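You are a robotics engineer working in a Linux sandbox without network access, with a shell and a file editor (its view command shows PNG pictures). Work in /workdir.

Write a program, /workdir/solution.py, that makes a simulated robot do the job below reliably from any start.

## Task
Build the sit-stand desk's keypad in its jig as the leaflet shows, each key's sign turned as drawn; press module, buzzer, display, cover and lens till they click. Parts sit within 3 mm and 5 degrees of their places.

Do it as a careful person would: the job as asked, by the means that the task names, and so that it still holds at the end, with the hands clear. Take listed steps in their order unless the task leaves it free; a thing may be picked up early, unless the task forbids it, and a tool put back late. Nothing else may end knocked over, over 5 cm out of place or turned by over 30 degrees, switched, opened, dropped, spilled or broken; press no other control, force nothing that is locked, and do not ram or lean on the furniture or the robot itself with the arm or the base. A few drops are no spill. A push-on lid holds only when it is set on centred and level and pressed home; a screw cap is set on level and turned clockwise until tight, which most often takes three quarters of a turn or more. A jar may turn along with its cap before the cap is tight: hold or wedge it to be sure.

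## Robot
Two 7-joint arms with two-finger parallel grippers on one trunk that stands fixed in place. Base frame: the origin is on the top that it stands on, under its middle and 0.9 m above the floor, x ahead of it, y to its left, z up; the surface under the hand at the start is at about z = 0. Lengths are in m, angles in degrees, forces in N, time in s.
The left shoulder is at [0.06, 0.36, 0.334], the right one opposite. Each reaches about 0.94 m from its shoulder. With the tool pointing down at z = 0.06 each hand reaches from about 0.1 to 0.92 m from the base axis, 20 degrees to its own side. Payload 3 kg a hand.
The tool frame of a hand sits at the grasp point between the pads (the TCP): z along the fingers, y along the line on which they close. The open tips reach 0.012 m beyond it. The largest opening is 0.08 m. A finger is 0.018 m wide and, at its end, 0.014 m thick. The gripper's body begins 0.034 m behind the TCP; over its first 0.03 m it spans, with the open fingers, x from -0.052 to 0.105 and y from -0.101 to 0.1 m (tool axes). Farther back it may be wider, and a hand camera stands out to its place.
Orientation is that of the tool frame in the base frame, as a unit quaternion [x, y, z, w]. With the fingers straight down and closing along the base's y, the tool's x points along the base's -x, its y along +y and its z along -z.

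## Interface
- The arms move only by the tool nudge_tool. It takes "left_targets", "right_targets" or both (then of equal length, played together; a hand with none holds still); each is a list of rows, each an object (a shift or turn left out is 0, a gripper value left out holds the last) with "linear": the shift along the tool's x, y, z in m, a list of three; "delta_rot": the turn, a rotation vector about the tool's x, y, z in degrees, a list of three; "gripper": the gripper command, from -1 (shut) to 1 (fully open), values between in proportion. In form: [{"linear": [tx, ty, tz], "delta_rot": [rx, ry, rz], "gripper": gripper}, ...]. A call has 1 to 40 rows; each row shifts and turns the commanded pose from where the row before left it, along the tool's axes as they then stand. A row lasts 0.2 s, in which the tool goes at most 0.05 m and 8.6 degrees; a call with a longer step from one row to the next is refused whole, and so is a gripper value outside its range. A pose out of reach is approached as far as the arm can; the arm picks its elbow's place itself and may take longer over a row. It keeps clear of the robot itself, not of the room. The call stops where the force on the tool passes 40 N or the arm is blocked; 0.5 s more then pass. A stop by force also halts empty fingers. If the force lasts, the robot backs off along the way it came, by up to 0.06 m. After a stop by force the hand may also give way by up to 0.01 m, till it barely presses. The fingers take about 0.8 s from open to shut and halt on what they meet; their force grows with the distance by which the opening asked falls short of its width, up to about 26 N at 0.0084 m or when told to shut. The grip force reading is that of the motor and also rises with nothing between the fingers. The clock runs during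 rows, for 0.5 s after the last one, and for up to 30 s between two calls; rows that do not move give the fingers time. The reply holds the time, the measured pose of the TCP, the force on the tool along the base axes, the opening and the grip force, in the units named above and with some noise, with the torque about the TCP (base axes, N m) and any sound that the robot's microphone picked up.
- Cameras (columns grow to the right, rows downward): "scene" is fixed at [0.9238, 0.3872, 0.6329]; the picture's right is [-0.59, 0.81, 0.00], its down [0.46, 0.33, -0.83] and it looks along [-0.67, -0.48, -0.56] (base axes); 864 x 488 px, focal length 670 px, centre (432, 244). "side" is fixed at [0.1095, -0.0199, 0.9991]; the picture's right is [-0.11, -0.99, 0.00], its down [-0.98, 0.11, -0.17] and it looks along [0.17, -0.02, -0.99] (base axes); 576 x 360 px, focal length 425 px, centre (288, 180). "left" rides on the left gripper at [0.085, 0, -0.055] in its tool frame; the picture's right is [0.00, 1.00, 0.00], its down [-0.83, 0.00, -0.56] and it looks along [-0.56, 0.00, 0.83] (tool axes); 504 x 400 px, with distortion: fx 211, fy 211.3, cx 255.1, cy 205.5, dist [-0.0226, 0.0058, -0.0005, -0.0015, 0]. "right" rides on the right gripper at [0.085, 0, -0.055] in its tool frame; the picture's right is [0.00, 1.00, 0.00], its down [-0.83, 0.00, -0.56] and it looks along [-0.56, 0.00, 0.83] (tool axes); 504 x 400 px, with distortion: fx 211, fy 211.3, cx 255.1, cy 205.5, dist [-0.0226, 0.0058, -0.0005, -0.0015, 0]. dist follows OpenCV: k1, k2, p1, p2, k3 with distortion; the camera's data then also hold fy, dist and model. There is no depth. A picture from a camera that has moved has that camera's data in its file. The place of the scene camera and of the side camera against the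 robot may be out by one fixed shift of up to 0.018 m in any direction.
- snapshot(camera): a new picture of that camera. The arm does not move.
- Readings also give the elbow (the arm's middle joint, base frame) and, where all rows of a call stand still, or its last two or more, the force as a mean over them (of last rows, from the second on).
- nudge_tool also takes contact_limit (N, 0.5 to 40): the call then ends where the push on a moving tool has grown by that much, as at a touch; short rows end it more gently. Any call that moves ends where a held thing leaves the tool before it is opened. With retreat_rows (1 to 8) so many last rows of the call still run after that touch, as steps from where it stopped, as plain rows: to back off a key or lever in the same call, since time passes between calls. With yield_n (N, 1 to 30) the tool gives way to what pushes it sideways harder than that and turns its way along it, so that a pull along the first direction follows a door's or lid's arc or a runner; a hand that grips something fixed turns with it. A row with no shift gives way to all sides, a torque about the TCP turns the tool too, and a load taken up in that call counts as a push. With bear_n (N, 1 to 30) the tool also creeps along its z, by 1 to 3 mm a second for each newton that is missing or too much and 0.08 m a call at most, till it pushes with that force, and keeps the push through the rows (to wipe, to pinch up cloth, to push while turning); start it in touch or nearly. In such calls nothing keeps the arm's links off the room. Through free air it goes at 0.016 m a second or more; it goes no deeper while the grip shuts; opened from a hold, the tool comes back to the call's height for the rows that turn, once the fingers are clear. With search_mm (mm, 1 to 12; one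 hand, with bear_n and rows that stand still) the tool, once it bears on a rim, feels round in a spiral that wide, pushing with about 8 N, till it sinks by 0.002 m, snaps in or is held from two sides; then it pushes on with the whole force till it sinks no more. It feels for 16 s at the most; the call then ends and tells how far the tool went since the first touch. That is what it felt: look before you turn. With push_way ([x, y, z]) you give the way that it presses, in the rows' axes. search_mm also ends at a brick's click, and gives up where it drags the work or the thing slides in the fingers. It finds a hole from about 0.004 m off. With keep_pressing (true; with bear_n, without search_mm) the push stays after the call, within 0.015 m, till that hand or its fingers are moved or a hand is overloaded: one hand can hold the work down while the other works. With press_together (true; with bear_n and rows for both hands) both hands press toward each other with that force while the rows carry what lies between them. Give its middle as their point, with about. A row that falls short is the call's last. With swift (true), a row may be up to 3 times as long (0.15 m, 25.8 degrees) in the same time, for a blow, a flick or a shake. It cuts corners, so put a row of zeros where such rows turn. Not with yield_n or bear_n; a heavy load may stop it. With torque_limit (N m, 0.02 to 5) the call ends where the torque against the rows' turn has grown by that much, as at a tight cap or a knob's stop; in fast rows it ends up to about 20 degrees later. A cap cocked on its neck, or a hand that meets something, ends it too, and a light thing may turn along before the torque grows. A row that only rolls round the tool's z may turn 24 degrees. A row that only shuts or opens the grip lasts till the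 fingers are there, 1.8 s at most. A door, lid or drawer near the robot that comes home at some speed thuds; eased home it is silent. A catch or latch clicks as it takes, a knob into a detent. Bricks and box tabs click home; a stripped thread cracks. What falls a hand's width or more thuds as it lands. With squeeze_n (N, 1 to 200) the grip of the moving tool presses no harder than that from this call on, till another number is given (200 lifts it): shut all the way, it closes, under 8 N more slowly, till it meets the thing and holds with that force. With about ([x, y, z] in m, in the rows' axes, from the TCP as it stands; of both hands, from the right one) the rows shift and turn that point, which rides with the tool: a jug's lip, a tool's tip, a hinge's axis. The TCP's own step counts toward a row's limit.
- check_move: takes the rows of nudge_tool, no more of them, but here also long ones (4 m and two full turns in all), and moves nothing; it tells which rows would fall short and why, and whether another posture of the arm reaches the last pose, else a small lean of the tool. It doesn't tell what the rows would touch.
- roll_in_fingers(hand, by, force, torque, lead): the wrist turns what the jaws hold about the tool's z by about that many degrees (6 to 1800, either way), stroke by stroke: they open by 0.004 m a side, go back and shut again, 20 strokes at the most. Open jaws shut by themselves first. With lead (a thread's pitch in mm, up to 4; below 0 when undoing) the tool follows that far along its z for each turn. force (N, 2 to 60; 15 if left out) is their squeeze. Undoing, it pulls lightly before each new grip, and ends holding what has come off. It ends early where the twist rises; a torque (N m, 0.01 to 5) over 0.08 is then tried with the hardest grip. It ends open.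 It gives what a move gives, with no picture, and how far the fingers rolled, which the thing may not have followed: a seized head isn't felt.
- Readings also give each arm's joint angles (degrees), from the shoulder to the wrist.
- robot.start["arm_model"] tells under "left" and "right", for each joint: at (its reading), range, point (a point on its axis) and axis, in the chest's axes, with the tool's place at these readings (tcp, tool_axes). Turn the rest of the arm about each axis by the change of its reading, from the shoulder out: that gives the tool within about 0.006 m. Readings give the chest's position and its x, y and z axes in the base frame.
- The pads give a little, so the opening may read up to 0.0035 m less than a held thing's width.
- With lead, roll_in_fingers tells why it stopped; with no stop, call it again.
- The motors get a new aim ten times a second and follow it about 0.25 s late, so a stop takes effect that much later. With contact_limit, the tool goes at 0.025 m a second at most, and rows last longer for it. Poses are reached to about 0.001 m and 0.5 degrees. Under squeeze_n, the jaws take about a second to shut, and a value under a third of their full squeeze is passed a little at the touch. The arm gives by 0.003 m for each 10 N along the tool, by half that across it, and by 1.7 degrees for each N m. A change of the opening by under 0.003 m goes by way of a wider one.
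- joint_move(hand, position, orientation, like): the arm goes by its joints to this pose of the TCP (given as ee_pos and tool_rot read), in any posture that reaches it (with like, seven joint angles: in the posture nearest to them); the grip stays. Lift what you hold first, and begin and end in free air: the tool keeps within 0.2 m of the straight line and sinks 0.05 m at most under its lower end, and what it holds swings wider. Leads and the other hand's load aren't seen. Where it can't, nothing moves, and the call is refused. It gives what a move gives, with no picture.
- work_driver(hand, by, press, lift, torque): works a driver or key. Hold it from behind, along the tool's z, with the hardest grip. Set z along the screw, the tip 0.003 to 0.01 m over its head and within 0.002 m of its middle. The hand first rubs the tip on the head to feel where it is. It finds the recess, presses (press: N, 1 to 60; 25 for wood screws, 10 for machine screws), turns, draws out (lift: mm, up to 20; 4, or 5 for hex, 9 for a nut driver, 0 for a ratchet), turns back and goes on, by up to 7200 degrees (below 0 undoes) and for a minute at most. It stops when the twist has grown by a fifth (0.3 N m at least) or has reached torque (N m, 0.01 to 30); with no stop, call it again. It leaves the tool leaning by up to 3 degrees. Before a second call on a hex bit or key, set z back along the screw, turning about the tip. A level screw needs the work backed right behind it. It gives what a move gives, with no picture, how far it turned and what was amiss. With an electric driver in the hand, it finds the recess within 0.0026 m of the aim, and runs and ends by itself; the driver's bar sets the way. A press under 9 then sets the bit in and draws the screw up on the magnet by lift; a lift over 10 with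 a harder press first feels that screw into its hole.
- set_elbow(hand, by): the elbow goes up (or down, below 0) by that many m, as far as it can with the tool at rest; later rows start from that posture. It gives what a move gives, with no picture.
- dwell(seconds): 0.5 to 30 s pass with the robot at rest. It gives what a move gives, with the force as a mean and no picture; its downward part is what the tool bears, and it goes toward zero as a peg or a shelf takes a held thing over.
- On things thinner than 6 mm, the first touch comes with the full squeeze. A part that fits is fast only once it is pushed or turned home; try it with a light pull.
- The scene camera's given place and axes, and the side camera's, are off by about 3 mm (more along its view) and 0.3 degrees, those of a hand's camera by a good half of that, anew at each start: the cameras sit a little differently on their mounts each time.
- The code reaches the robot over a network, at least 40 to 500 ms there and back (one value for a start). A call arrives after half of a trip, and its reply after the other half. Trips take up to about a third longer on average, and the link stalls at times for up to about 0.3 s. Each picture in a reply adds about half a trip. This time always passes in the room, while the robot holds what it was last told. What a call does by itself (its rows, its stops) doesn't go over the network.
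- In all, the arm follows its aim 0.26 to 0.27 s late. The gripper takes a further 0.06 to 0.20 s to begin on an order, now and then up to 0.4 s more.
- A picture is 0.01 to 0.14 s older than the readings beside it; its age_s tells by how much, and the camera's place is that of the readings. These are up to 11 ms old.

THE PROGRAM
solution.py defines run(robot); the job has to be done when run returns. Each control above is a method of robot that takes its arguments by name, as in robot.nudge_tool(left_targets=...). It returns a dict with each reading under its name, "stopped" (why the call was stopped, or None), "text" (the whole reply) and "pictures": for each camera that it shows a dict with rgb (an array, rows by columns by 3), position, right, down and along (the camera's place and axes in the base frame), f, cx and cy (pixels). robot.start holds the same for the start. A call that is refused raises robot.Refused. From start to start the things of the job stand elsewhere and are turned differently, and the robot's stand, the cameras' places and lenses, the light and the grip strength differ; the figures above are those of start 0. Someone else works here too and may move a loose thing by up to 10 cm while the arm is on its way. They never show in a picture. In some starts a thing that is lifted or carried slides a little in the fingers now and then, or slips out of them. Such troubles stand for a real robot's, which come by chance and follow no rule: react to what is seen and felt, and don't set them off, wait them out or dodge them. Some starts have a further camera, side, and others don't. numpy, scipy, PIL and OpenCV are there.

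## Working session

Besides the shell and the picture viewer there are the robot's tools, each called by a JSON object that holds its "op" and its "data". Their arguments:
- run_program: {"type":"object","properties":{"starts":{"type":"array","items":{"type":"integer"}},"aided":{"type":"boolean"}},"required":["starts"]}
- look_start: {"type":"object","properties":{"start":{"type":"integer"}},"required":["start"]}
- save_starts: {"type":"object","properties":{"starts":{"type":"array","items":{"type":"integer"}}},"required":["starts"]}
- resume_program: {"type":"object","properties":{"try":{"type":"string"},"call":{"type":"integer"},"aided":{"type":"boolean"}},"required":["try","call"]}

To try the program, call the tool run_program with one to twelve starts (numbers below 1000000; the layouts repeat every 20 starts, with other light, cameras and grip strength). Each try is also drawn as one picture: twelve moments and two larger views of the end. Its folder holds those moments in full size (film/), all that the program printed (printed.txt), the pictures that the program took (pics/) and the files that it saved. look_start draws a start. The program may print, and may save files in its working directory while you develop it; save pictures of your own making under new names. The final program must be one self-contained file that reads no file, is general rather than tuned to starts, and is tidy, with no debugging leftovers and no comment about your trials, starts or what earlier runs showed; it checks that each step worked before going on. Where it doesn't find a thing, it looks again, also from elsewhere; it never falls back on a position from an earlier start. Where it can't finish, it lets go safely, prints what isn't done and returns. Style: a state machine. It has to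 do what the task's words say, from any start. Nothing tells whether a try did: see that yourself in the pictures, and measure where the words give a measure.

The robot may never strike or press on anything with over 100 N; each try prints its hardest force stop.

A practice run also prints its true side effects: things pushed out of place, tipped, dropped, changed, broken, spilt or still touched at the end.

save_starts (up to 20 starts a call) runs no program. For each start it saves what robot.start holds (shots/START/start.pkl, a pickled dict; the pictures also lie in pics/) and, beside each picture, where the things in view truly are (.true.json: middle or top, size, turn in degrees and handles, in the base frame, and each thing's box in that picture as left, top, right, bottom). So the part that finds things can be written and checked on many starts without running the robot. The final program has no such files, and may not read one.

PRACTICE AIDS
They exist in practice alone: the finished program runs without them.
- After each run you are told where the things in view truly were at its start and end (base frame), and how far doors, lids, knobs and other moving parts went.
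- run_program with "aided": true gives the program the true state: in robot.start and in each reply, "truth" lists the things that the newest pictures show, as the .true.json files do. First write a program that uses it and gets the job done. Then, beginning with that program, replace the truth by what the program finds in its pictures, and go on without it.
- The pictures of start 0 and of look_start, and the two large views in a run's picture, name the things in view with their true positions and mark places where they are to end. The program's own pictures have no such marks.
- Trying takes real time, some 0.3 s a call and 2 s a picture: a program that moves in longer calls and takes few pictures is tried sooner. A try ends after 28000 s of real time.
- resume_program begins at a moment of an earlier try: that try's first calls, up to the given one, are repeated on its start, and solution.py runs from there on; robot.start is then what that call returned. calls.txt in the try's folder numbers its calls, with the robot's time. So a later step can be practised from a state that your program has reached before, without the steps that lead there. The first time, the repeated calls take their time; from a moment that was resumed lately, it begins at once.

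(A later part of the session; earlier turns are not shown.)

```bash
cd /workdir && wc -l src/*.py && cat src/a_geometry.py src/b_shapes.py
```

```text
  127 src/a_geometry.py
  235 src/b_shapes.py
  214 src/c_vision.py
  186 src/d_search.py
  199 src/e_bench.py
  165 src/f_arm.py
  214 src/g_plan.py
  477 src/h_job.py
 1817 total
import itertools
from collections import Counter
from dataclasses import dataclass, field
from enum import Enum, auto
from functools import cache, cached_property

import cv2
import numpy as np
from scipy.spatial.transform import Rotation

MM = 0.001
X, Y, Z = np.eye(3)


# ---------------------------------------------------------------- geometry

def unit(v):
    return v / (np.linalg.norm(v, axis=-1, keepdims=True) + 1e-12)


def turn(axis, degrees=1.0):
    """Rotation matrix about an axis; with one argument, from a rotation vector in degrees."""
    return Rotation.from_rotvec(np.asarray(axis, float) * degrees, degrees=True).as_matrix()


def turn_of(rotation):
    return Rotation.from_matrix(rotation).as_rotvec(degrees=True)


def wrap(degrees, period=360.0):
    return (degrees + period / 2) % period - period / 2


def angle_between(a, b):
    return float(np.degrees(np.arccos(np.clip(unit(a) @ unit(b), -1, 1))))


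def swing(a, b):
    """Rotation vector (degrees) of the shortest turn from direction a to direction b."""
    return unit(np.cross(a, b)) * angle_between(a, b)


def make_pose(position=(0, 0, 0), rotation=None):
    pose = np.eye(4)
    pose[:3, 3] = position
    if rotation is not None:
        pose[:3, :3] = rotation
    return pose


def flat_pose(position, yaw):
    return make_pose(position, turn(Z, yaw))


def inverse(pose):
    return make_pose(-pose[:3, :3].T @ pose[:3, 3], pose[:3, :3].T)


def apply(pose, points):
    return np.asarray(points) @ pose[:3, :3].T + pose[:3, 3]


def shifted(pose, shift):
    return make_pose(pose[:3, 3] + shift, pose[:3, :3])


def yaw_of(pose):
    return float(np.degrees(np.arctan2(pose[1, 0] - pose[0, 1], pose[0, 0] + pose[1, 1])))


def tilt_of(pose):
    return angle_between(pose[:3, 2], Z)


def gap_between(a, b):
    """Distance and angle between two poses."""
    return (float(np.linalg.norm(a[:3, 3] - b[:3, 3])),
            float(np.linalg.norm(turn_of(a[:3, :3].T @ b[:3, :3]))))


@dataclass
class Block:
    """A solid box, or a cylinder along its z."""
    pose: np.ndarray
    half: np.ndarray
    round: bool = False

    @staticmethod
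    def of(x, y, z, round=False):
        """From three (low, high) ranges in mm."""
        ranges = np.sort(np.array([x, y, z], float)) * MM
        return Block(make_pose(ranges.mean(1)), np.ptp(ranges, axis=1) / 2, round)

    def at(self, pose, grow=0.0):
        return Block(pose @ self.pose, self.half + grow, self.round)

    def distance(self, points):
        """Distance from the surface, below zero inside."""
        local = np.abs(apply(inverse(self.pose), points))
        beyond = local - self.half
        if self.round:
            beyond = np.c_[np.hypot(local[:, 0], local[:, 1]) - self.half[0], beyond[:, 2]]
        return np.linalg.norm(np.maximum(beyond, 0), axis=1) + np.minimum(beyond.max(1), 0)

    def hides(self, points, eye):
        """Which of the points the block hides from the eye."""
        to_local = inverse(self.pose)
        start = apply(to_local, points)
        way = apply(to_local, eye) - start + 1e-12
        a, b = (-self.half - start) / way, (self.half - start) / way
        enter, leave = np.minimum(a, b).max(1), np.maximum(a, b).min(1)
        if self.round:
            length = (way[:, :2] ** 2).sum(1)
            nearest = -(start[:, :2] * way[:, :2]).sum(1) / length
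            miss = ((start[:, :2] + nearest[:, None] * way[:, :2]) ** 2).sum(1)
            chord = np.sqrt(np.maximum(self.half[0] ** 2 - miss, 0) / length)
            enter, leave = np.maximum(enter, nearest - chord), np.minimum(leave, nearest + chord)
        return np.maximum(enter, 0) < np.minimum(leave, 1)

    def skin(self, spacing):
        """Points spread over the surface."""
        ticks = [np.linspace(-1, 1, 2 * int(np.ceil(h / spacing)) + 1) for h in self.half]
        grid = np.stack(np.meshgrid(*ticks), -1).reshape(-1, 3)
        grid = grid[(np.abs(grid) > 1 - 1e-9).any(1)]
        if self.round:
            grid[:, :2] = unit(grid[:, :2]) * np.abs(grid[:, :2]).max(1, keepdims=True)
        return apply(self.pose, grid * self.half)


# ---------------------------------------------------------------- the parts and the leaflet's steps

class Shape:
    """A rigid thing as a camera sees it: points along its edges, and the solids that hide them.

    Measures are given in mm. An edge point shows when either of its two normals faces the camera.
    """

    def __init__(self, spacing):
        self.spacing = spacing
        self.edges = np.zeros((0, 4, 3))
        self.blocks = []

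    def add(self, points, tangents, first, second):
        rows = np.stack(np.broadcast_arrays(np.asarray(points) * MM, tangents, first, second), 1)
        self.edges = np.concatenate([self.edges, rows])
        return self

    def line(self, a, b, first=Z, second=Z):
        a, b = np.array(a, float), np.array(b, float)
        count = max(1, int(np.linalg.norm(b - a) / self.spacing))
        along = (np.arange(count)[:, None] + 1) / (count + 1)
        return self.add(a + (b - a) * along, unit(b - a), first, second)

    def polygon(self, corners, z):
        for a, b in zip(corners, corners[1:] + corners[:1]):
            self.line((*a, z), (*b, z))
        return self

    def rect(self, x, y, length, width, z, face=Z, wall=0):
        """A level rectangle. It shows with its face, or with its wall (1 outer, -1 inner)."""
        centre, half = np.array([x, y, z], float), np.array([length, width, 0]) / 2
        for out, along in ((X, Y), (Y, X), (-X, Y), (-Y, X)):
            middle = centre + out * half
            self.line(middle - along * half, middle + along * half, face, wall * out)
        return self

    def circle(self, x, y, radius, z, face=Z, wall=0):
        angles = np.linspace(0, 2 * np.pi, max(10, int(6.3 * radius / self.spacing)), endpoint=False)
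        out = np.c_[np.cos(angles), np.sin(angles), 0 * angles]
        return self.add([x, y, z] + radius * out, np.cross(Z, out), face, wall * out)

    def solid(self, length, width, low, high, round=False, at=(0, 0)):
        self.blocks.append(Block.of((at[0] - length / 2, at[0] + length / 2),
                                    (at[1] - width / 2, at[1] + width / 2), (low, high), round))
        return self

    def box(self, length, width, low, high, foot=True):
        self.rect(0, 0, length, width, high, Z, 1).solid(length, width, low, high)
        if foot:
            self.rect(0, 0, length, width, low, -Z, 1)
        if high - low > 3:
            for i, j in itertools.product((-1, 1), repeat=2):
                corner = (i * length / 2, j * width / 2)
                self.line((*corner, low), (*corner, high), i * X, j * Y)
        return self

    def drum(self, radius, low, high, foot=True):
        self.circle(0, 0, radius, high, Z, 1).solid(2 * radius, 2 * radius, low, high, round=True)
        return self.circle(0, 0, radius, low, -Z, 1) if foot else self

    @cached_property
    def skin(self):
        return np.concatenate([block.skin(max(2 * MM, block.half.max() / 8)) for block in self.blocks])

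    @cached_property
    def centre(self):
        return (self.skin.min(0) + self.skin.max(0)) / 2

    @cached_property
    def size(self):
        return np.ptp(self.skin, axis=0)

    def blocks_at(self, pose, grow=0.0):
        return [block.at(pose, grow) for block in self.blocks]

    def turned(self, pose, rotation):
        """The pose after a turn about the shape's centre, given in the shape's own axes."""
        return pose @ make_pose(self.centre - rotation @ self.centre, rotation)

    def resting(self, place, rotation, level):
        """The pose in which the shape rests on a level, with its centre over a place."""
        position = np.r_[place[:2], 0] - rotation @ self.centre
        position[2] = level - (self.skin @ rotation[2]).min()
        return make_pose(position, rotation)

    def seen_from(self, eye):
        """The edge points that show from an eye in the shape's own frame, and their tangents."""
        to_eye = unit(eye - self.edges[:, 0])
        facing = np.einsum('nij,nj->ni', self.edges[:, 2:], to_eye).max(1) > 0.15
        points, tangents = self.edges[facing, 0], self.edges[facing, 1]
        for block in self.blocks:
            way, radius = eye - block.pose[:3, 3], block.half[0]
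            if block.round and block.half[2] > 2 * MM and np.hypot(*way[:2]) > 0.4 * np.linalg.norm(way):
                angles = np.arctan2(way[1], way[0]) + np.array([-1, 1]) * np.arccos(radius / np.hypot(*way[:2]))
                sides = [[radius * np.cos(a), radius * np.sin(a), z * block.half[2]]
                         for a in angles for z in np.linspace(-0.7, 0.7, 5)]
                points = np.r_[points, apply(block.pose, sides)]
                tangents = np.r_[tangents, np.tile(Z, (len(sides), 1))]
        shown = np.ones(len(points), bool)
        for block in self.blocks:
            shown &= ~block.at(np.eye(4), -0.3 * MM).hides(points, eye)
        return points[shown], tangents[shown]


# Places on the keypad in mm: x runs from the display's end to the keys' end, y to the rear.
KEYS_X = (-22, 12, 46, 80)
PINS = ((-5, 18.5), (63, -18.5))
DISPLAY_AT, MODULE_AT, BUZZER_AT, FRAME_AT = (-68, 10.4), (-89, -14.4), (-57, -14.4), (29, 0)
NEITHER = np.zeros(3)


def jig_shape():
    """The wooden jig with the keypad's shell in it; its origin is level with the wood's top."""
    shape = Shape(5).solid(227.2, 75.2, -7, 0).rect(0, 0, 211.2, 59.2, 0)
    shape.rect(0, 0, 227.2, 75.2, 0, NEITHER, -1).rect(0, 0, 227.2, 75.2, 0, NEITHER, 1)
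    for pin in PINS:
        shape.solid(4, 4, 0, 8, round=True, at=pin)
    return shape


def board_shape():
    shape = Shape(2.5).solid(202, 50, 0, 1.6).rect(0, 0, 201.6, 49.8, 1.6, NEITHER, -1)
    for x in KEYS_X:
        shape.circle(x, 0, 10.56, 3.7, NEITHER, -1).circle(x, 0, 8.44, 3.7, NEITHER, 1).circle(x, 0, 6.1, 1.9)
    shape.circle(*BUZZER_AT, 8.0, 3.7, NEITHER, -1).circle(*BUZZER_AT, 6.3, 3.7, NEITHER, 1)
    for x, y in PINS:
        shape.circle(x, y, 2.6, 1.6)
    return shape


def frame_shape():
    shape = Shape(3).box(134.8, 46, 0, 10.5)
    for z, face in ((10.5, Z), (0, -Z)):
        for x in KEYS_X:
            shape.rect(x - FRAME_AT[0], 0, 26.75, 26.75, z, face)
        for x, y in PINS:
            shape.circle(x - FRAME_AT[0], y, 2.5, z, face)
    return shape


def cover_shape():
    shape = Shape(3).box(209.7, 58, 0, 13.7).rect(*DISPLAY_AT, 43.8, 22.2, 13.7)
    for x in KEYS_X:
        shape.rect(x, 0, 23.7, 23.7, 13.7)
    return shape


def key_shape(sign, head=None):
    shape = Shape(1.6).box(21.6, 21.6, 4.1, 15.6, foot=False).box(26.1, 26.1, 0, 4.1)
    shape.rect(0, 0, 18, 18, 0, -Z).polygon(sign, 15.6)
    return shape.circle(*head, 15.6) if head else shape


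@dataclass(eq=False)
class Kind:
    """A kind of part. The fingers hold it by the first solid of its shape."""
    name: str
    shape: Shape
    colour: tuple           # logarithms of red / green, blue / green and brightness, against the table
    tips: float = 0         # mm from the part's bottom up to the fingertips
    period: int = 360       # degrees after which it is the same again; 0 if it is round

    @property
    def body(self):
        return self.shape.blocks[0]

    @property
    def small(self):
        return self.shape.size[0] < 0.06


GREY = (-0.09, 0.14)
MAT_COLOUR = (-0.31, 0.38, -0.5)
JIG = Kind('jig', jig_shape(), (*GREY, -0.95))
BOARD = Kind('circuit board', board_shape(), (-0.65, -0.38, -0.75), tips=-1)
MODULE = Kind('radio module', Shape(1.2).box(17.8, 11.8, 0, 8.4).rect(0, 0, 11.9, 9, 9.5).solid(12, 9, 8, 9.5),
              (-0.5, 0.7, -0.6), tips=3.5, period=180)
BUZZER = Kind('buzzer', Shape(1.0).drum(5.7, 0, 9.4).circle(0, 0, 1.2, 9.4), (-0.03, 0.04, -1.3),
              tips=3.5, period=0)
DISPLAY = Kind('display', Shape(2).box(45.8, 23.9, 0, 10).rect(0, 0, 43.5, 21.6, 10), (-0.04, 0.02, -1.0),
               tips=3.5, period=180)
DOME = Kind('key dome', Shape(1.0).drum(7.9, 0, 7.2).drum(5.4, 7.2, 9.6, foot=False), (0.31, -0.28, -0.1),
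            tips=3, period=0)
FRAME = Kind('key frame', frame_shape(), (-0.03, 0.03, 0.15), tips=3.5, period=180)
ARROW = Kind('arrow key', key_shape([(0, 6.6), (7.2, -5.6), (-7.2, -5.6)]), (*GREY, -0.55), tips=8)
SIT = Kind('sit key', key_shape([(-3.6, 2.7), (-0.9, 2.7), (-0.9, -1.7), (4.6, -1.9), (4.8, -8.7), (2.1, -8.7),
                                 (2.1, -4.5), (-3.4, -4.3)], (-2, 6, 2.6)), (-0.6, 0.72, -0.7), tips=8)
STAND = Kind('stand key', key_shape([(-2.9, 3.9), (2.9, 3.9), (2.8, -9.3), (-2.8, -9.3)], (0, 6.9, 2.55)),
             (-0.88, -0.47, -0.8), tips=8)
COVER = Kind('cover', cover_shape(), (*GREY, -0.85), tips=5)
LENS = Kind('lens', Shape(2).box(49.6, 27, 4, 5.7).solid(43, 21, 0, 4), (0.74, -0.04, -1.3), tips=3.7, period=180)


@dataclass(eq=False)
class Step:
    """One part's place on the keypad, in mm from the middle of the board's underside."""
    kind: Kind
    at: tuple
    seat: float             # height of the part's bottom when it is home
    entry: float            # how far above that it first meets its guides
    guide: Kind             # the part that it is lined up with
    yaw: float = 0
    clicks: bool = False
    floor: float = 0        # height, over the seat, of what lies under the fingertips

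    @property
    def pose(self):
        return flat_pose(np.array([*self.at, self.seat]) * MM, self.yaw)


STEPS = [
    Step(BOARD, (0, 0), 0, 12, JIG, floor=1.3),
    Step(MODULE, MODULE_AT, 1.6, 3, BOARD, clicks=True),
    Step(BUZZER, BUZZER_AT, 1.6, 3, BOARD, clicks=True),
    Step(DISPLAY, DISPLAY_AT, 1.6, 3, BOARD, clicks=True),
    *[Step(DOME, (x, 0), 1.6, 3, BOARD) for x in KEYS_X],
    Step(FRAME, FRAME_AT, 1.6, 11, BOARD),
    Step(ARROW, (KEYS_X[0], 0), 7.1, 5, FRAME),
    Step(ARROW, (KEYS_X[1], 0), 7.1, 5, FRAME, yaw=180),
    Step(SIT, (KEYS_X[2], 0), 7.1, 5, FRAME),
    Step(STAND, (KEYS_X[3], 0), 7.1, 5, FRAME),
    Step(COVER, (0, 0), 1.2, 10, FRAME, clicks=True),
    Step(LENS, DISPLAY_AT, 10.9, 4, COVER, clicks=True, floor=4),
]

# Heights as the arms read them.
TABLE_TOP, MAT_TOP, JIG_TOP, BOARD_SEAT = 0.5 * MM, 9.0 * MM, 16.0 * MM, 15.2 * MM

# The board and the lens are laid out on two risers each.
RISER = 8 * MM
RISERS = {kind: [Block.of((x - 4, x + 4), (-half, half), (-8, 0)) for x in (-apart, apart)]
          for kind, apart, half in ((BOARD, 57, 30), (LENS, 12, 17))}
```

```bash
cd /workdir && cat src/g_plan.py
```

```text
# ---------------------------------------------------------------- planning grasps and routes

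HOVER = 35 * MM                 # how far from a grasp the hand stops to look
CARRY_HEIGHT = 46 * MM          # of the lowest point of hand and load
PITCHES = np.arange(-26, 51, 2)
LEANS = (0, -26, -18, -10, 10, 20, 30, 38, 44, 49)
ASIDES = (-30, -26, -15, 15, 26, 30)
WIDEST = 0.066
PAD = 9 * MM                    # half the width of a finger


@dataclass(eq=False)
class Plan:
    arm: Arm
    thing: Thing
    grasp: np.ndarray
    opening: float                      # of the fingers as they come down
    cost: float
    seat: np.ndarray = None             # the thing's pose on the keypad; None if it is only to be laid down better
    seating: np.ndarray = None          # the tool's pose as it puts the thing in

    @property
    def tools(self):
        return [self.grasp] if self.seat is None else [self.seating, self.grasp]


def upright_grasp(kind, yaw):
    """The tool's pose in the frame of a part that it holds from above."""
    return tool_pose((0, 0, kind.tips * MM + TIP), yaw)


def grip_of(thing, tool):
    """The thing's pose in the tool frame once the pads have squared it."""
    grip = inverse(tool) @ thing.pose
    axes = grip[:3, :3].T
    if thing.kind.body.round and abs(axes[2, 1]) < 0.7:
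        axis = Y - axes[2] * axes[2, 1]
    else:
        axis = max([*axes, *-axes], key=lambda axis: axis[1])
    rotation, centre = turn(swing(axis, Y)), apply(grip, thing.kind.shape.centre)
    return make_pose(centre * [1, 0, 1] - rotation @ centre, rotation) @ grip


def width_in(kind, grip, inset=0.0):
    """How wide a thing is between the pads, or between the pads less a rim."""
    points = apply(grip, kind.shape.skin)
    between = (np.abs(points[:, 0]) < PAD - inset) & (points[:, 2] < TIP - inset)
    return 2 * np.abs(points[between, 1]).max(initial=0)


def best_pitch(grip):
    """The pitch at which the hand lays a held thing down most nearly upright, and the tilt that remains."""
    ups = np.sin(np.radians(PITCHES)) * grip[0, 2] - np.cos(np.radians(PITCHES)) * grip[2, 2]
    tilts = np.degrees(np.arccos(np.clip(ups, -1, 1)))
    best = (tilts + 0.2 * np.abs(PITCHES)).argmin()
    return PITCHES[best], tilts[best]


def inward(pose):
    """The pose moved to the open middle of the work place."""
    return make_pose((0.37, np.clip(pose[1, 3], -0.2, 0.2), pose[2, 3]), pose[:3, :3])


def closing_lines(thing):
    """The directions along which the fingers can close on a thing, each with a cost."""
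    axes = thing.pose[:3, :3].T
    if not thing.kind.body.round:
        exact = [axis for axis, size in zip(axes, thing.kind.shape.size) if size < WIDEST]
    elif abs(axes[2, 2]) > 0.8:
        exact = [turn(axes[2], angle) @ axes[0] for angle in range(0, 180, 15)]
    else:
        exact = [unit(np.cross(Z, axes[2])), axes[2]]
    lines = []
    for line in exact:
        level = unit(line * [1, 1, 0])
        if abs(line[2]) < 0.55:
            lines += [(line, 0.0)] + [(level, 1.0)] * int(abs(line[2]) > 0.1)
            if not thing.kind.body.round or abs(axes[2, 2]) <= 0.8:
                lines += [(turn(Z, skew) @ level, 4.0) for skew in (-18, 18)]
    return lines


class Planner:
    """Finds grasps, places and routes that touch nothing."""

    def __init__(self, bench, arms):
        self.bench, self.arms = bench, arms

    def fits(self, tool, opening, obstacles, held=None, grip=None, margin=0.4 * MM):
        return is_clear(apply(tool, hand_points(opening, held, grip)), obstacles, margin)

    def opening_for(self, thing, grasp, obstacles):
        """How far to open the fingers for a grasp; None if there is no room for it."""
        width = width_in(thing.kind, inverse(grasp) @ thing.pose)
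        closed = width_in(thing.kind, grip_of(thing, grasp))
        for opening in (width + 14 * MM, width + 7 * MM):
            if (opening <= FULL_OPENING and self.fits(grasp, opening, obstacles + thing.blocks())
                    and self.fits(backed_off(grasp, HOVER), opening, obstacles)
                    and all(self.fits(grasp, less, obstacles) for less in np.arange(closed, width, 0.015))):
                return opening
        return None

    def detour(self, arm, grasp):
        """The cost of getting to a grasp from where the arm is."""
        distance, angle = gap_between(arm.pose, backed_off(grasp, HOVER))
        if distance < 0.012 and angle < 12:
            return -1.5 + angle / 20
        return 0.5 * distance + angle / 500 + 0.4 * arm.resting

    def has_room(self, step, tool, width):
        """Whether the hand can let a part go at its place."""
        lifted = shifted(tool, Z * MM * max(0, step.floor + 1 - step.kind.tips))
        return width < WIDEST and self.fits(lifted, width + 6 * MM, self.bench.obstacles())

    def seatings(self, step):
        """The yaws, in the part's frame, at which the hand has room to put it in, with the tool's pose."""
        grasps = {yaw: upright_grasp(step.kind, yaw) for yaw in (0, 90, 180, 270)}
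        return {yaw: self.bench.place_of(step) @ grasp for yaw, grasp in grasps.items()
                if self.has_room(step, self.bench.place_of(step) @ grasp, width_in(step.kind, inverse(grasp)))}

    def direct_plans(self, step, things):
        """Plans in which the hand takes a part and puts it straight in, the best first."""
        kind, seatings, plans = step.kind, self.seatings(step), []
        for thing in [thing for thing in things if tilt_of(thing.pose) < 35]:
            obstacles = self.bench.obstacles(but=thing)
            for yaw in range(0, 360, 90 if kind.period else 15):
                yaws = [other for other in seatings if not kind.period or (other - yaw) % kind.period == 0]
                for lift in (0, 0.8, 1.6) if yaws else ():
                    grasp = backed_off(thing.pose @ upright_grasp(kind, yaw), lift * MM)
                    opening = self.opening_for(thing, grasp, obstacles)
                    if opening:
                        cost = lift + 0.5 * (opening < width_in(kind, inverse(grasp) @ thing.pose) + 10 * MM)
                        plans += [Plan(arm, thing, grasp, opening,
                                       cost + arm.effort(grasp) + self.detour(arm, grasp)
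                                       + arm.effort(seatings[other]) + 0.5 * (other % 180 != 0),
                                       step.pose @ flat_pose(NEITHER, other - yaw), seatings[other])
                                  for arm in self.arms for other in yaws
                                  if arm.effort(grasp) < 4 and arm.effort(seatings[other]) < 10]
                        break
        return sorted(plans, key=lambda plan: plan.cost)

    def shifting_plans(self, things, asides=(0,)):
        """Plans in which the hand takes a thing any way it can, to lay it down free and more upright.

        With the hand set aside of the thing (mm), one finger sweeps it to the middle as the fingers close.
        """
        options = []
        for thing in things:
            small, length = thing.kind.small, thing.kind.shape.size[0]
            for (line, cost), sign, pitch, share in itertools.product(
                    closing_lines(thing), (1, -1), LEANS if small else (0,),
                    (0,) if small else (0, -0.15, 0.15, -0.3, 0.3)):
                across = sign * line
                along = turn(across, pitch) @ unit(across * across[2] - Z)
                front = np.cross(across, along)
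                point = apply(thing.pose, thing.kind.body.pose[:3, 3] + share * length * X)
                middle = make_pose(point + 0.8 * PAD * front * front[2], np.c_[front, across, along])
                laying, tilt = best_pitch(grip_of(thing, middle))
                cost += max(0, tilt - 15) / 5 + (abs(pitch) + abs(laying)) / 60 + 6 * abs(share)
                for arm, aside in itertools.product(self.arms, asides):
                    tool = shifted(middle, aside * MM * across)
                    effort = arm.effort(backed_off(tool, 9 * MM))
                    if effort < 10:
                        effort += abs(aside) / 15 + self.detour(arm, backed_off(tool, 9 * MM))
                        options.append((cost + effort, arm, thing, tool))
        for cost, arm, thing, tool in sorted(options, key=lambda option: option[0]):
            obstacles = self.bench.obstacles(but=thing)
            for depth in (6, 8.5, 10, 11.2, 12.2, 13):
                grasp = backed_off(tool, depth * MM)
                grip = grip_of(thing, grasp)
                if width_in(thing.kind, grip, 1 * MM) > width_in(thing.kind, grip) - 1 * MM > 0:
                    opening = self.opening_for(thing, grasp, obstacles)
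                    if opening:
                        yield Plan(arm, thing, grasp, opening, cost)
                        break

    def layings(self, arm, held, grip, opening):
        """Tool poses that lay a held thing down on a free spot of the mat, the best first."""
        bench, shape = self.bench, held.kind.shape
        spots = np.array([[x, y, MAT_TOP + 4 * MM] for x in np.arange(0.28, 0.45, 0.015)
                          for y in np.arange(-0.24, 0.25, 0.02)])
        room = np.min([block.distance(spots) for block in bench.solids() + bench.risers + [bench.leaflet]]
                      + [-bench.mat.distance(spots - Z) + 0.02], axis=0)
        worth = np.minimum(room, 0.06) - 0.1 * np.abs(spots[:, :2] - (0.36, 0.05 * arm.sign)).sum(1)
        pitch = best_pitch(grip)[0]
        things = [block for block in bench.obstacles() if block is not TABLE and block is not bench.mat]
        for spot in spots[np.argsort(-worth)[:60]]:
            poses = []
            for yaw in range(0, 360, 45 if held.kind.small else 90):
                tool = tool_pose(NEITHER, yaw, pitch)
                tool = shifted(tool, spot - apply(tool @ grip, shape.centre))
                lowest = apply(tool, hand_points(opening, held, grip))[:, 2].min()
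                poses.append(shifted(tool, Z * (MAT_TOP - lowest)))
            for tool in sorted(poses, key=arm.effort)[:4]:
                corners = apply(tool @ grip, shape.skin)
                if (bench.mat.distance(corners - Z).max() < -3 * MM
                        and self.fits(tool, opening + 0.01, things, held, grip, margin=4 * MM)):
                    yield tool

    def routes(self, arm, goal, opening, held=None, grip=None):
        """Lists of poses by which the hand gets to a goal, the lowest and shortest first."""
        points, obstacles = hand_points(opening, held, grip), self.bench.obstacles()

        def raised(pose, height):
            return shifted(pose, Z * max(0, height - apply(pose, points)[:, 2].min()))

        for height in CARRY_HEIGHT + np.array([0, 0.03, 0.09]) + 0.02 * (held is not None and not held.kind.small):
            first, last = raised(arm.aim, height), raised(goal, height)
            for by_way in ([], [inward(first)], [inward(last)], [inward(first), inward(last)]):
                if all(is_clear(apply(pose, points), obstacles, 4 * MM)
                       for pose in arm.path(first, [*by_way, last], 0.025, 12)[:-1]):
                    yield [first, *by_way, last, goal]
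```

```bash
cd /workdir && cat src/h_job.py
```

```text
# ---------------------------------------------------------------- the job

# Where each hand's camera looks straight down from, for the left arm; the right one is its mirror image.
SURVEY_SPOTS = [(0.36, 0.38), (0.41, 0.30), (0.41, 0.19), (0.41, 0.08), (0.41, -0.03),
                (0.23, -0.03), (0.23, 0.08), (0.23, 0.19), (0.25, 0.29)]
OVERHEAD = 34       # the pitch at which the camera looks straight down
COVERS = {FRAME: (DOME,), COVER: (ARROW, SIT, STAND)}


class State(Enum):
    CLEAR_VIEW = auto()
    FIND_LEAFLET = auto()
    SURVEY = auto()
    NEXT_STEP = auto()
    REVIEW = auto()
    SEARCH = auto()
    CHOOSE_GRASP = auto()
    INSPECT = auto()
    PICK = auto()
    CARRY = auto()
    INSERT = auto()
    LAY_DOWN = auto()
    CHECK = auto()
    PRESS = auto()
    RECOVER = auto()
    LEAVE = auto()
    END = auto()


# How often a state may come up within one step before the job gives up.
LIMITS = {State.SURVEY: 3, State.SEARCH: 14, State.INSPECT: 30, State.INSERT: 12, State.LAY_DOWN: 12,
          State.PRESS: 6, State.RECOVER: 12}


class Job:
    """The state machine. Each state is a method of the same name that returns the next state."""

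    def __init__(self, robot):
        self.arms = [Arm(robot, 'right'), Arm(robot, 'left')]
        self.bench = Bench()
        self.planner = Planner(self.bench, self.arms)
        self.step = self.plan = None
        self.held = self.grip = None        # the thing in the hand, and its pose in the tool frame
        self.inspected = None               # the thing that was last measured from close by
        self.last_seen = None               # where to look first for a thing that is missing
        self.barred = []                    # arms and tool poses that went wrong or are out of reach
        self.searches = self.misses = self.presses = self.clicks_before = 0
        self.visits = Counter()

    def run(self):
        state = State.CLEAR_VIEW
        while state is not State.END:
            self.visits[state] += 1
            if self.visits[state] > LIMITS.get(state, np.inf):
                state = State.LEAVE
            try:
                state = getattr(self, state.name.lower())()
            except Trouble as trouble:
                print(f'{self.step.kind.name if self.step else "Preparing"}: {trouble}')
                state = State.RECOVER

    # -------- moving and looking

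    def use(self, arm):
        """Puts the other arm out of the way."""
        if arm is not self.arm:
            self.park()
            self.arm = arm

    def park(self):
        if not self.arm.resting:
            self.travel(self.arm.rest)

    def route_to(self, goal):
        routes = self.planner.routes(self.arm, goal, self.arm.width, self.held, self.grip)
        return next((route for route in itertools.islice(routes, 6) if self.arm.can_reach(*route)), None)

    def go(self, *goals, **options):
        if not self.arm.move(*goals, **options):
            raise Trouble(self.arm.stopped or 'the hand did not arrive')

    def travel(self, goal):
        route = self.route_to(goal)
        if route is None:
            raise Trouble('no free way for the hand')
        self.go(*route)

    def can_work_at(self, tool):
        above = backed_off(tool, HOVER)
        return (self.arm.can_reach(above, tool)
                or self.arm.can_reach(inward(self.arm.aim), inward(above), above, tool))

    def is_barred(self, plan):
        return any(arm is plan.arm and np.less(gap_between(pose, tool), (3 * MM, degrees)).all()
                   for arm, pose, degrees in self.barred for tool in plan.tools)

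    def is_in_reach(self, plan):
        self.use(plan.arm)
        for tool in plan.tools:
            if not self.can_work_at(tool):
                self.barred.append((plan.arm, tool, 3))
                return False
        return True

    def look_from(self, poses):
        """A picture from the first of the poses that the hand can take; the list is empty if there is none."""
        for pose in poses:
            if (self.arm.effort(pose) < 10
                    and self.planner.fits(pose, self.arm.width, self.bench.obstacles(), margin=5 * MM)
                    and self.can_work_at(pose)):
                route = self.route_to(pose)
                if route:
                    self.go(*route)
                    return [self.arm.look()]
        return []

    def second_look(self, point, tool):
        """A picture of a point from another side than the camera has with the tool at a pose."""
        yaw, lean, _ = self.arm.wrist(tool)
        pitch = lean @ turn(Z, yaw) @ Y
        pitches = [other for other in (25, 10, 0, 40, -10) if abs(other - pitch) > 18]
        poses = [looking_at(point, yaw + more, other, distance)
                 for more in (0, 30, -30) for other in pitches for distance in (0.14, 0.17)]
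        return self.look_from(poses + [backed_off(tool, 2.5 * HOVER)])

    def scan(self, shift=0.0):
        """Pictures of the whole work place, taken by both hands."""
        views = []
        for arm in sorted(self.arms, key=lambda arm: arm.resting):
            self.use(arm)
            if arm.width < 0.07:
                arm.set_width(FULL_OPENING)
            own = []
            for x, y in SURVEY_SPOTS:
                own += self.look_from(looking_at((x + more, (y + shift) * arm.sign, 0), -90 * arm.sign, OVERHEAD, 0.21)
                                      for more in (0, 0.03, 0.06, -0.03))
            if own:
                arm.mount.balance(own)
            views += own
        if not views:
            raise Trouble('the hands cannot look over the work place')
        return views

    def calibrate(self):
        """Measures the jig and how the working hand's camera sits, from several sides."""
        arm, bench, views = self.arm, self.bench, []
        for yaw, pitch, distance in ((90, 30, 0.16), (90, 0, 0.13), (180, 0, 0.13), (0, -10, 0.15), (0, 30, 0.16)):
            views += self.look_from([looking_at(bench.jig[:3, 3], -yaw * arm.sign, pitch, distance)])
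        fit = fit_shape(JIG.shape, bench.jig, views, (5, 5, 0.1, 0.1, 0.1, 2), (8, 6, 4, 3, 2, 1.5), mount=arm.mount)
        if len(views) < 2 or fit.score < 0.6:
            raise Trouble('the jig cannot be measured')
        return fit.pose

    # -------- states: getting to know the work place

    def clear_view(self):
        for arm in self.arms:
            self.arm = arm
            x, y, z = arm.pose[:3, 3]
            self.go(tool_pose((x, y, max(z, 0.35)), 0), tool_pose((min(x, 0.38), y, 0.35), 0), arm.rest)
            if arm.opening < 0.075:
                arm.set_width(FULL_OPENING)
        return State.FIND_LEAFLET

    def find_leaflet(self):
        for arm, pitch in itertools.product(self.arms, (-10, -20)):
            self.use(arm)
            views = [view for y in (0.12, -0.08)
                     for view in self.look_from([tool_pose((0.34, y * arm.sign, 0.22), 0, pitch)])]
            self.bench.leaflet = len(views) == 2 and locate_leaflet(*views) or None
            if self.bench.leaflet:
                return State.SURVEY
        print('The leaflet is not to be seen.')
        return State.LEAVE

    def survey(self):
        bench = self.bench
        views = self.scan(0.03 * (self.visits[State.SURVEY] - 1))
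        bench.mat = locate_mat(views)
        bench.jig = bench.mat and bench.find_jig(views)
        if bench.jig is None:
            return State.SURVEY
        jigs = []
        for arm in sorted(self.arms, key=lambda arm: arm.resting):
            self.use(arm)
            jigs.append(self.calibrate())
        bench.jig = flat_pose([*np.mean(jigs, axis=0)[:2, 3], JIG_TOP], np.mean([yaw_of(jig) for jig in jigs]))
        for view in views:
            view.remount()
        bench.mat = locate_mat(views)
        bench.search(views, bench.missing())
        return State.NEXT_STEP

    def next_step(self):
        self.step = next((step for step in STEPS if step not in self.bench.built), None)
        self.visits.clear()
        self.barred, self.last_seen, self.searches = [], None, 0
        if self.step is None:
            return State.LEAVE
        return State.REVIEW if self.step.kind in COVERS else State.CHOOSE_GRASP

    def review(self):
        """Looks over the parts that only lie in their places, before the next one covers them."""
        bench, arm = self.bench, self.arm
        steps = [step for step in bench.built if step.kind in COVERS[self.step.kind]]
        middle = np.mean([bench.place_of(step)[:3, 3] for step in steps], axis=0)
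        if arm.width < 0.05:
            arm.set_width(0.06)
        views = [view for pitch in (OVERHEAD, 5) for view in self.look_from(
            looking_at(middle, arm.wrist(arm.aim)[0] + more, pitch, 0.14) for more in (0, 90, -90))]
        for step in steps if views else ():
            thing = bench.measure_placed(step, views)
            if thing.score < 0.3 or np.greater(bench.offset(step, thing), (2.5 * MM, 2.5 * MM, 8)).any():
                print(f'{step.kind.name}: it is no longer in its place')
                del bench.built[step]
                bench.loose += [thing] * (thing.score > FOUND)
        return State.CHOOSE_GRASP if all(step in bench.built for step in steps) else State.NEXT_STEP

    def search(self):
        """Looks for the missing parts: first around where one was last, then everywhere."""
        bench, before = self.bench, len(self.bench.loose)
        self.searches += 1
        if self.searches > 4:
            print(f'The {self.step.kind.name} is not to be found.')
            return State.LEAVE
        if self.searches == 1 and self.last_seen is not None:
            if self.arm.width < 0.05:
                self.arm.set_width(FULL_OPENING)
            yaw, views = self.arm.wrist(self.arm.aim)[0], []
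            for shift in (0.05 * Y, -0.05 * Y):
                views += self.look_from(looking_at(self.last_seen + shift + more * X, other, OVERHEAD, 0.17)
                                        for more in (0, -0.05, 0.05) for other in (yaw, -90 * self.arm.sign))
        else:
            views = self.scan(0.025 * (self.searches - 2))
        if views:
            bench.drop_vanished(views)
            for on_things in (False, True):
                bench.search(views, bench.missing(), on_things)
        if self.searches == 3 and len(bench.loose) == before:
            bench.mistaken.clear()
        self.inspected = None
        return State.CHOOSE_GRASP

    # -------- states: taking a part

    def choose_grasp(self):
        bench, planner = self.bench, self.planner
        things = [thing for thing in bench.loose if thing.kind is self.step.kind]
        if not things:
            return State.SEARCH
        in_the_way = [other for other in bench.loose if other not in things
                      and any(other.distance_to(thing) < 0.03 for thing in things)]
        for plans in (planner.direct_plans(self.step, things), planner.shifting_plans(things),
                      planner.shifting_plans(things, ASIDES), planner.shifting_plans(in_the_way)):
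            for plan in itertools.islice(itertools.filterfalse(self.is_barred, plans), 20):
                if self.is_in_reach(plan):
                    self.plan = plan
                    distance, angle = gap_between(self.arm.pose, backed_off(plan.grasp, HOVER))
                    ready = self.inspected is plan.thing and distance < 0.012 and angle < 12
                    return State.PICK if ready else State.INSPECT
        self.barred = []
        for thing in things:
            bench.loose.remove(thing)
        self.last_seen = things[0].centre
        raise Trouble('there is no way to take it')

    def inspect(self):
        plan, arm, bench = self.plan, self.arm, self.bench
        thing, hover = plan.thing, backed_off(plan.grasp, HOVER)
        self.inspected, self.last_seen = None, thing.centre
        if abs(arm.width - plan.opening) > 4 * MM:
            arm.set_width(plan.opening)
        views = self.second_look(thing.centre, plan.grasp)
        route = self.route_to(hover)
        if route is None:
            self.barred.append((arm, plan.grasp, 3))
            return State.CHOOSE_GRASP
        self.go(*route)
        views.append(arm.look())
        count, before = len(bench.loose), Thing(thing.kind, thing.pose)
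        if bench.measure(thing, views):
            self.inspected, self.searches = thing, 0
        else:
            bench.loose.remove(thing)
            bench.mistaken.append(before)
        bench.drop_vanished(views)
        if len(bench.loose) < count:
            bench.search(views, bench.missing())
        return State.CHOOSE_GRASP

    def pick(self):
        plan, arm = self.plan, self.arm
        thing, self.inspected = plan.thing, None
        if abs(arm.width - plan.opening) > 3 * MM:
            arm.set_width(plan.opening)
        self.go(backed_off(plan.grasp, HOVER))
        self.barred.append((arm, plan.grasp, 20))
        if not arm.feel(plan.grasp[:3, 2] * (HOVER - 8 * MM), limit=4, step=4 * MM):
            raise Trouble('the fingers met something on the way down')
        arm.settle(backed_off(plan.grasp, 8 * MM), gains=(0.7, 0.4))
        if not arm.feel(plan.grasp[:3, 2] * 8 * MM, limit=4) and gap_between(arm.pose, plan.grasp)[0] > 2.5 * MM:
            raise Trouble('the fingers met something on the way down')
        arm.set_width(0)
        grip = grip_of(thing, arm.pose)
        width = width_in(thing.kind, grip)
        if not -4 * MM < arm.opening - width < 2 * MM:
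            arm.set_width(plan.opening)
            raise Trouble('the fingers did not close on it')
        self.held, self.grip, arm.width = thing, grip, width
        self.bench.loose.remove(thing)
        self.misses = self.presses = 0
        if not arm.feel(12 * MM * Z, limit=8, step=4 * MM):
            raise Trouble(arm.stopped or 'it does not come up')
        self.barred.pop()
        return State.LAY_DOWN if plan.seat is None else State.CARRY

    def lay_down(self):
        arm, held, bench = self.arm, self.held, self.bench
        for tool in itertools.islice(self.planner.layings(arm, held, self.grip, arm.width), 30):
            route = arm.effort(tool) < 6 and self.can_work_at(tool) and self.route_to(shifted(tool, 12 * MM * Z))
            if route:
                self.go(*route)
                break
        arm.feel(-Z * (apply(arm.pose, hand_points(arm.width, held, self.grip))[:, 2].min() - MAT_TOP + 3 * MM))
        self.last_seen = apply(arm.pose @ self.grip, held.kind.shape.centre)
        held.pose = arm.pose @ self.grip
        self.release(10 * MM)
        if tilt_of(held.pose) < 8:
            bench.loose.append(held)
        self.searches = 0
        return State.CHOOSE_GRASP if held in bench.loose else State.SEARCH

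    def release(self, spare):
        self.arm.set_width(self.arm.width + spare)
        self.held = None
        self.go(backed_off(self.arm.aim, HOVER), step=0.02)

    # -------- states: putting a part in

    def tool_goal(self):
        return self.bench.place_of(self.step) @ inverse(self.step.pose) @ self.plan.seat @ inverse(self.grip)

    def carry(self):
        arm, step = self.arm, self.step
        hover = shifted(self.tool_goal(), Z * (step.entry + 18) * MM)
        if gap_between(arm.pose, hover)[0] < 0.03:
            self.go(hover)
        else:
            self.travel(hover)
        view = arm.look()
        fit = self.measure_held(view)
        distance, angle = gap_between(view.tool @ self.grip, fit.pose)
        if abs(arm.opening - arm.width) > 4 * MM or fit.score < 0.25:
            raise Trouble('it is not in the fingers as it was')
        if distance > 1.5 * MM or angle > (5 if step.kind.small else 1):
            print(f'{step.kind.name}: it has slid in the fingers')
            self.grip = inverse(view.tool) @ fit.pose
            self.misses += 1
            can_go_on = (not step.kind.small and self.misses < 4 and angle < 15
                         and self.planner.has_room(step, self.tool_goal(), arm.width))
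            return State.CARRY if can_go_on else State.LAY_DOWN
        self.bench.line_up(step.guide, [view], step.kind.shape.blocks_at(view.tool @ self.grip, 1 * MM))
        return State.INSERT

    def measure_held(self, view):
        """The held part as it sits in the fingers, between which it can only slide and pivot."""
        shape, axes, expected = self.held.kind.shape, view.tool[:3, :3], view.tool @ self.grip
        starts = [slide(shape, shape.turned(expected, turn(self.grip[1, :3], pitch)), [view], 6 * MM,
                        axes=(0.3 * axes[:, 0], axes[:, 2])).pose for pitch in (0, -3, 3, -7, 7, -14, 14)]
        plain, *others = [fit_shape(shape, start, [view], (0.5, 0.2, 1.0, 0.1, 3, 0.1), (3, 2, 1.5), axes=axes)
                          for start in [expected, *starts]]
        return max([plain] + [fit for fit in others if fit.score > plain.score + 0.1], key=lambda fit: fit.score)

    def insert(self):
        arm, step = self.arm, self.step
        goal = self.tool_goal()
        rest = max(0.0, step.floor - step.kind.tips) * MM
        self.clicks_before = arm.clicks

        def is_above(height):
            return arm.clicks == self.clicks_before and arm.pose[2, 3] - goal[2, 3] - rest > height

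        def lower():
            arm.feel(Z * (goal[2, 3] - 3 * MM - arm.pose[2, 3]))

        above = shifted(goal, Z * (step.entry + 2) * MM)
        self.go(above, step=0.01)
        arm.settle(above)
        lower()
        for radius in (0.8 * MM, 1.4 * MM):
            if is_above(0.9 * MM):
                arm.wiggle(goal[:3, 3], radius)
                lower()
        if is_above(1.4 * MM) and step.kind is not DOME:
            arm.bear(8, search_mm=3)
        if is_above(1.4 * MM):
            print(f'{step.kind.name}: it does not go in')
            self.go(shifted(arm.aim, Z * (step.entry + 4) * MM), step=0.004)
            self.misses += 1
            return State.CARRY if self.misses < 2 else State.LAY_DOWN
        if step.clicks:
            arm.bear(14)
        self.release(6 * MM)
        return State.CHECK

    def check(self):
        arm, step, bench = self.arm, self.step, self.bench
        place = bench.place_of(step)
        thing = bench.measure_placed(step, [arm.look()] + self.second_look(place[:3, 3], arm.aim))
        offset = bench.offset(step, thing)
        on_place = thing.score > 0.4 and np.less(offset, (2 * MM, 6 * MM, 20)).all()
        home = on_place and np.less(offset, (2 * MM, 1.5 * MM, 4.5)).all()
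        if arm.clicks > self.clicks_before if step.clicks else home:
            bench.built[step] = thing if home else Thing(step.kind, bench.place_of(step))
            return State.NEXT_STEP
        if on_place and self.presses < 2:
            return State.PRESS
        self.last_seen, self.searches = place[:3, 3], 0
        if thing.score > FOUND:
            bench.loose.append(thing)
        raise Trouble('it is not home')

    def press(self):
        arm, step = self.arm, self.step
        size, place = step.kind.shape.size, self.bench.place_of(step)
        self.presses += 1
        arm.set_width(max(0.0, size[1] - 0.026) if size[1] > 0.03 else 0.0)
        yaw = yaw_of(self.plan.seating @ make_pose(rotation=DOWN))
        for share in (0,) if step.kind.small else (0, -0.42, 0.42):
            top = tool_pose(apply(place, (share * size[0], 0, size[2] + TIP)), yaw)
            self.travel(shifted(top, 10 * MM * Z))
            arm.feel(-14 * MM * Z)
            arm.bear(22 if step.clicks else 6)
            self.go(backed_off(arm.aim, HOVER), step=0.02)
        arm.set_width(size[1] + 0.02)
        return State.CHECK

    # -------- states: when it goes wrong, and the end

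    def recover(self):
        arm = self.arm
        if self.bench.jig is None or self.step is None:
            arm.move(backed_off(arm.aim, 0.02))
            return State.SURVEY if self.bench.leaflet else State.CLEAR_VIEW
        if self.held:
            self.last_seen, self.searches = arm.pose[:3, 3] * [1, 1, 0], 0
            arm.send([{}] * 3, arm.aim)
            if arm.opening > arm.width - 4 * MM:
                return State.LAY_DOWN
            self.held = None
            arm.set_width(arm.width + 6 * MM)
        arm.move(backed_off(arm.aim, max(0.0, CARRY_HEIGHT + TIP - arm.pose[2, 3])), step=0.01)
        self.inspected = None
        return State.CHOOSE_GRASP

    def leave(self):
        arm = self.arm
        if self.held:
            arm.feel(-Z * arm.pose[2, 3])
            arm.set_width(arm.width + 8 * MM)
            self.held = None
            arm.move(backed_off(arm.aim, HOVER), step=0.02)
        try:
            self.park()
        except Trouble:
            arm.move(shifted(arm.aim, 0.1 * Z))
        left = [step.kind.name for step in STEPS if step not in self.bench.built]
        print('Not done: ' + ', '.join(left) if left else 'The keypad is built.')
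        return State.END


def run(robot):
    cv2.setNumThreads(1)
    Job(robot).run()
```

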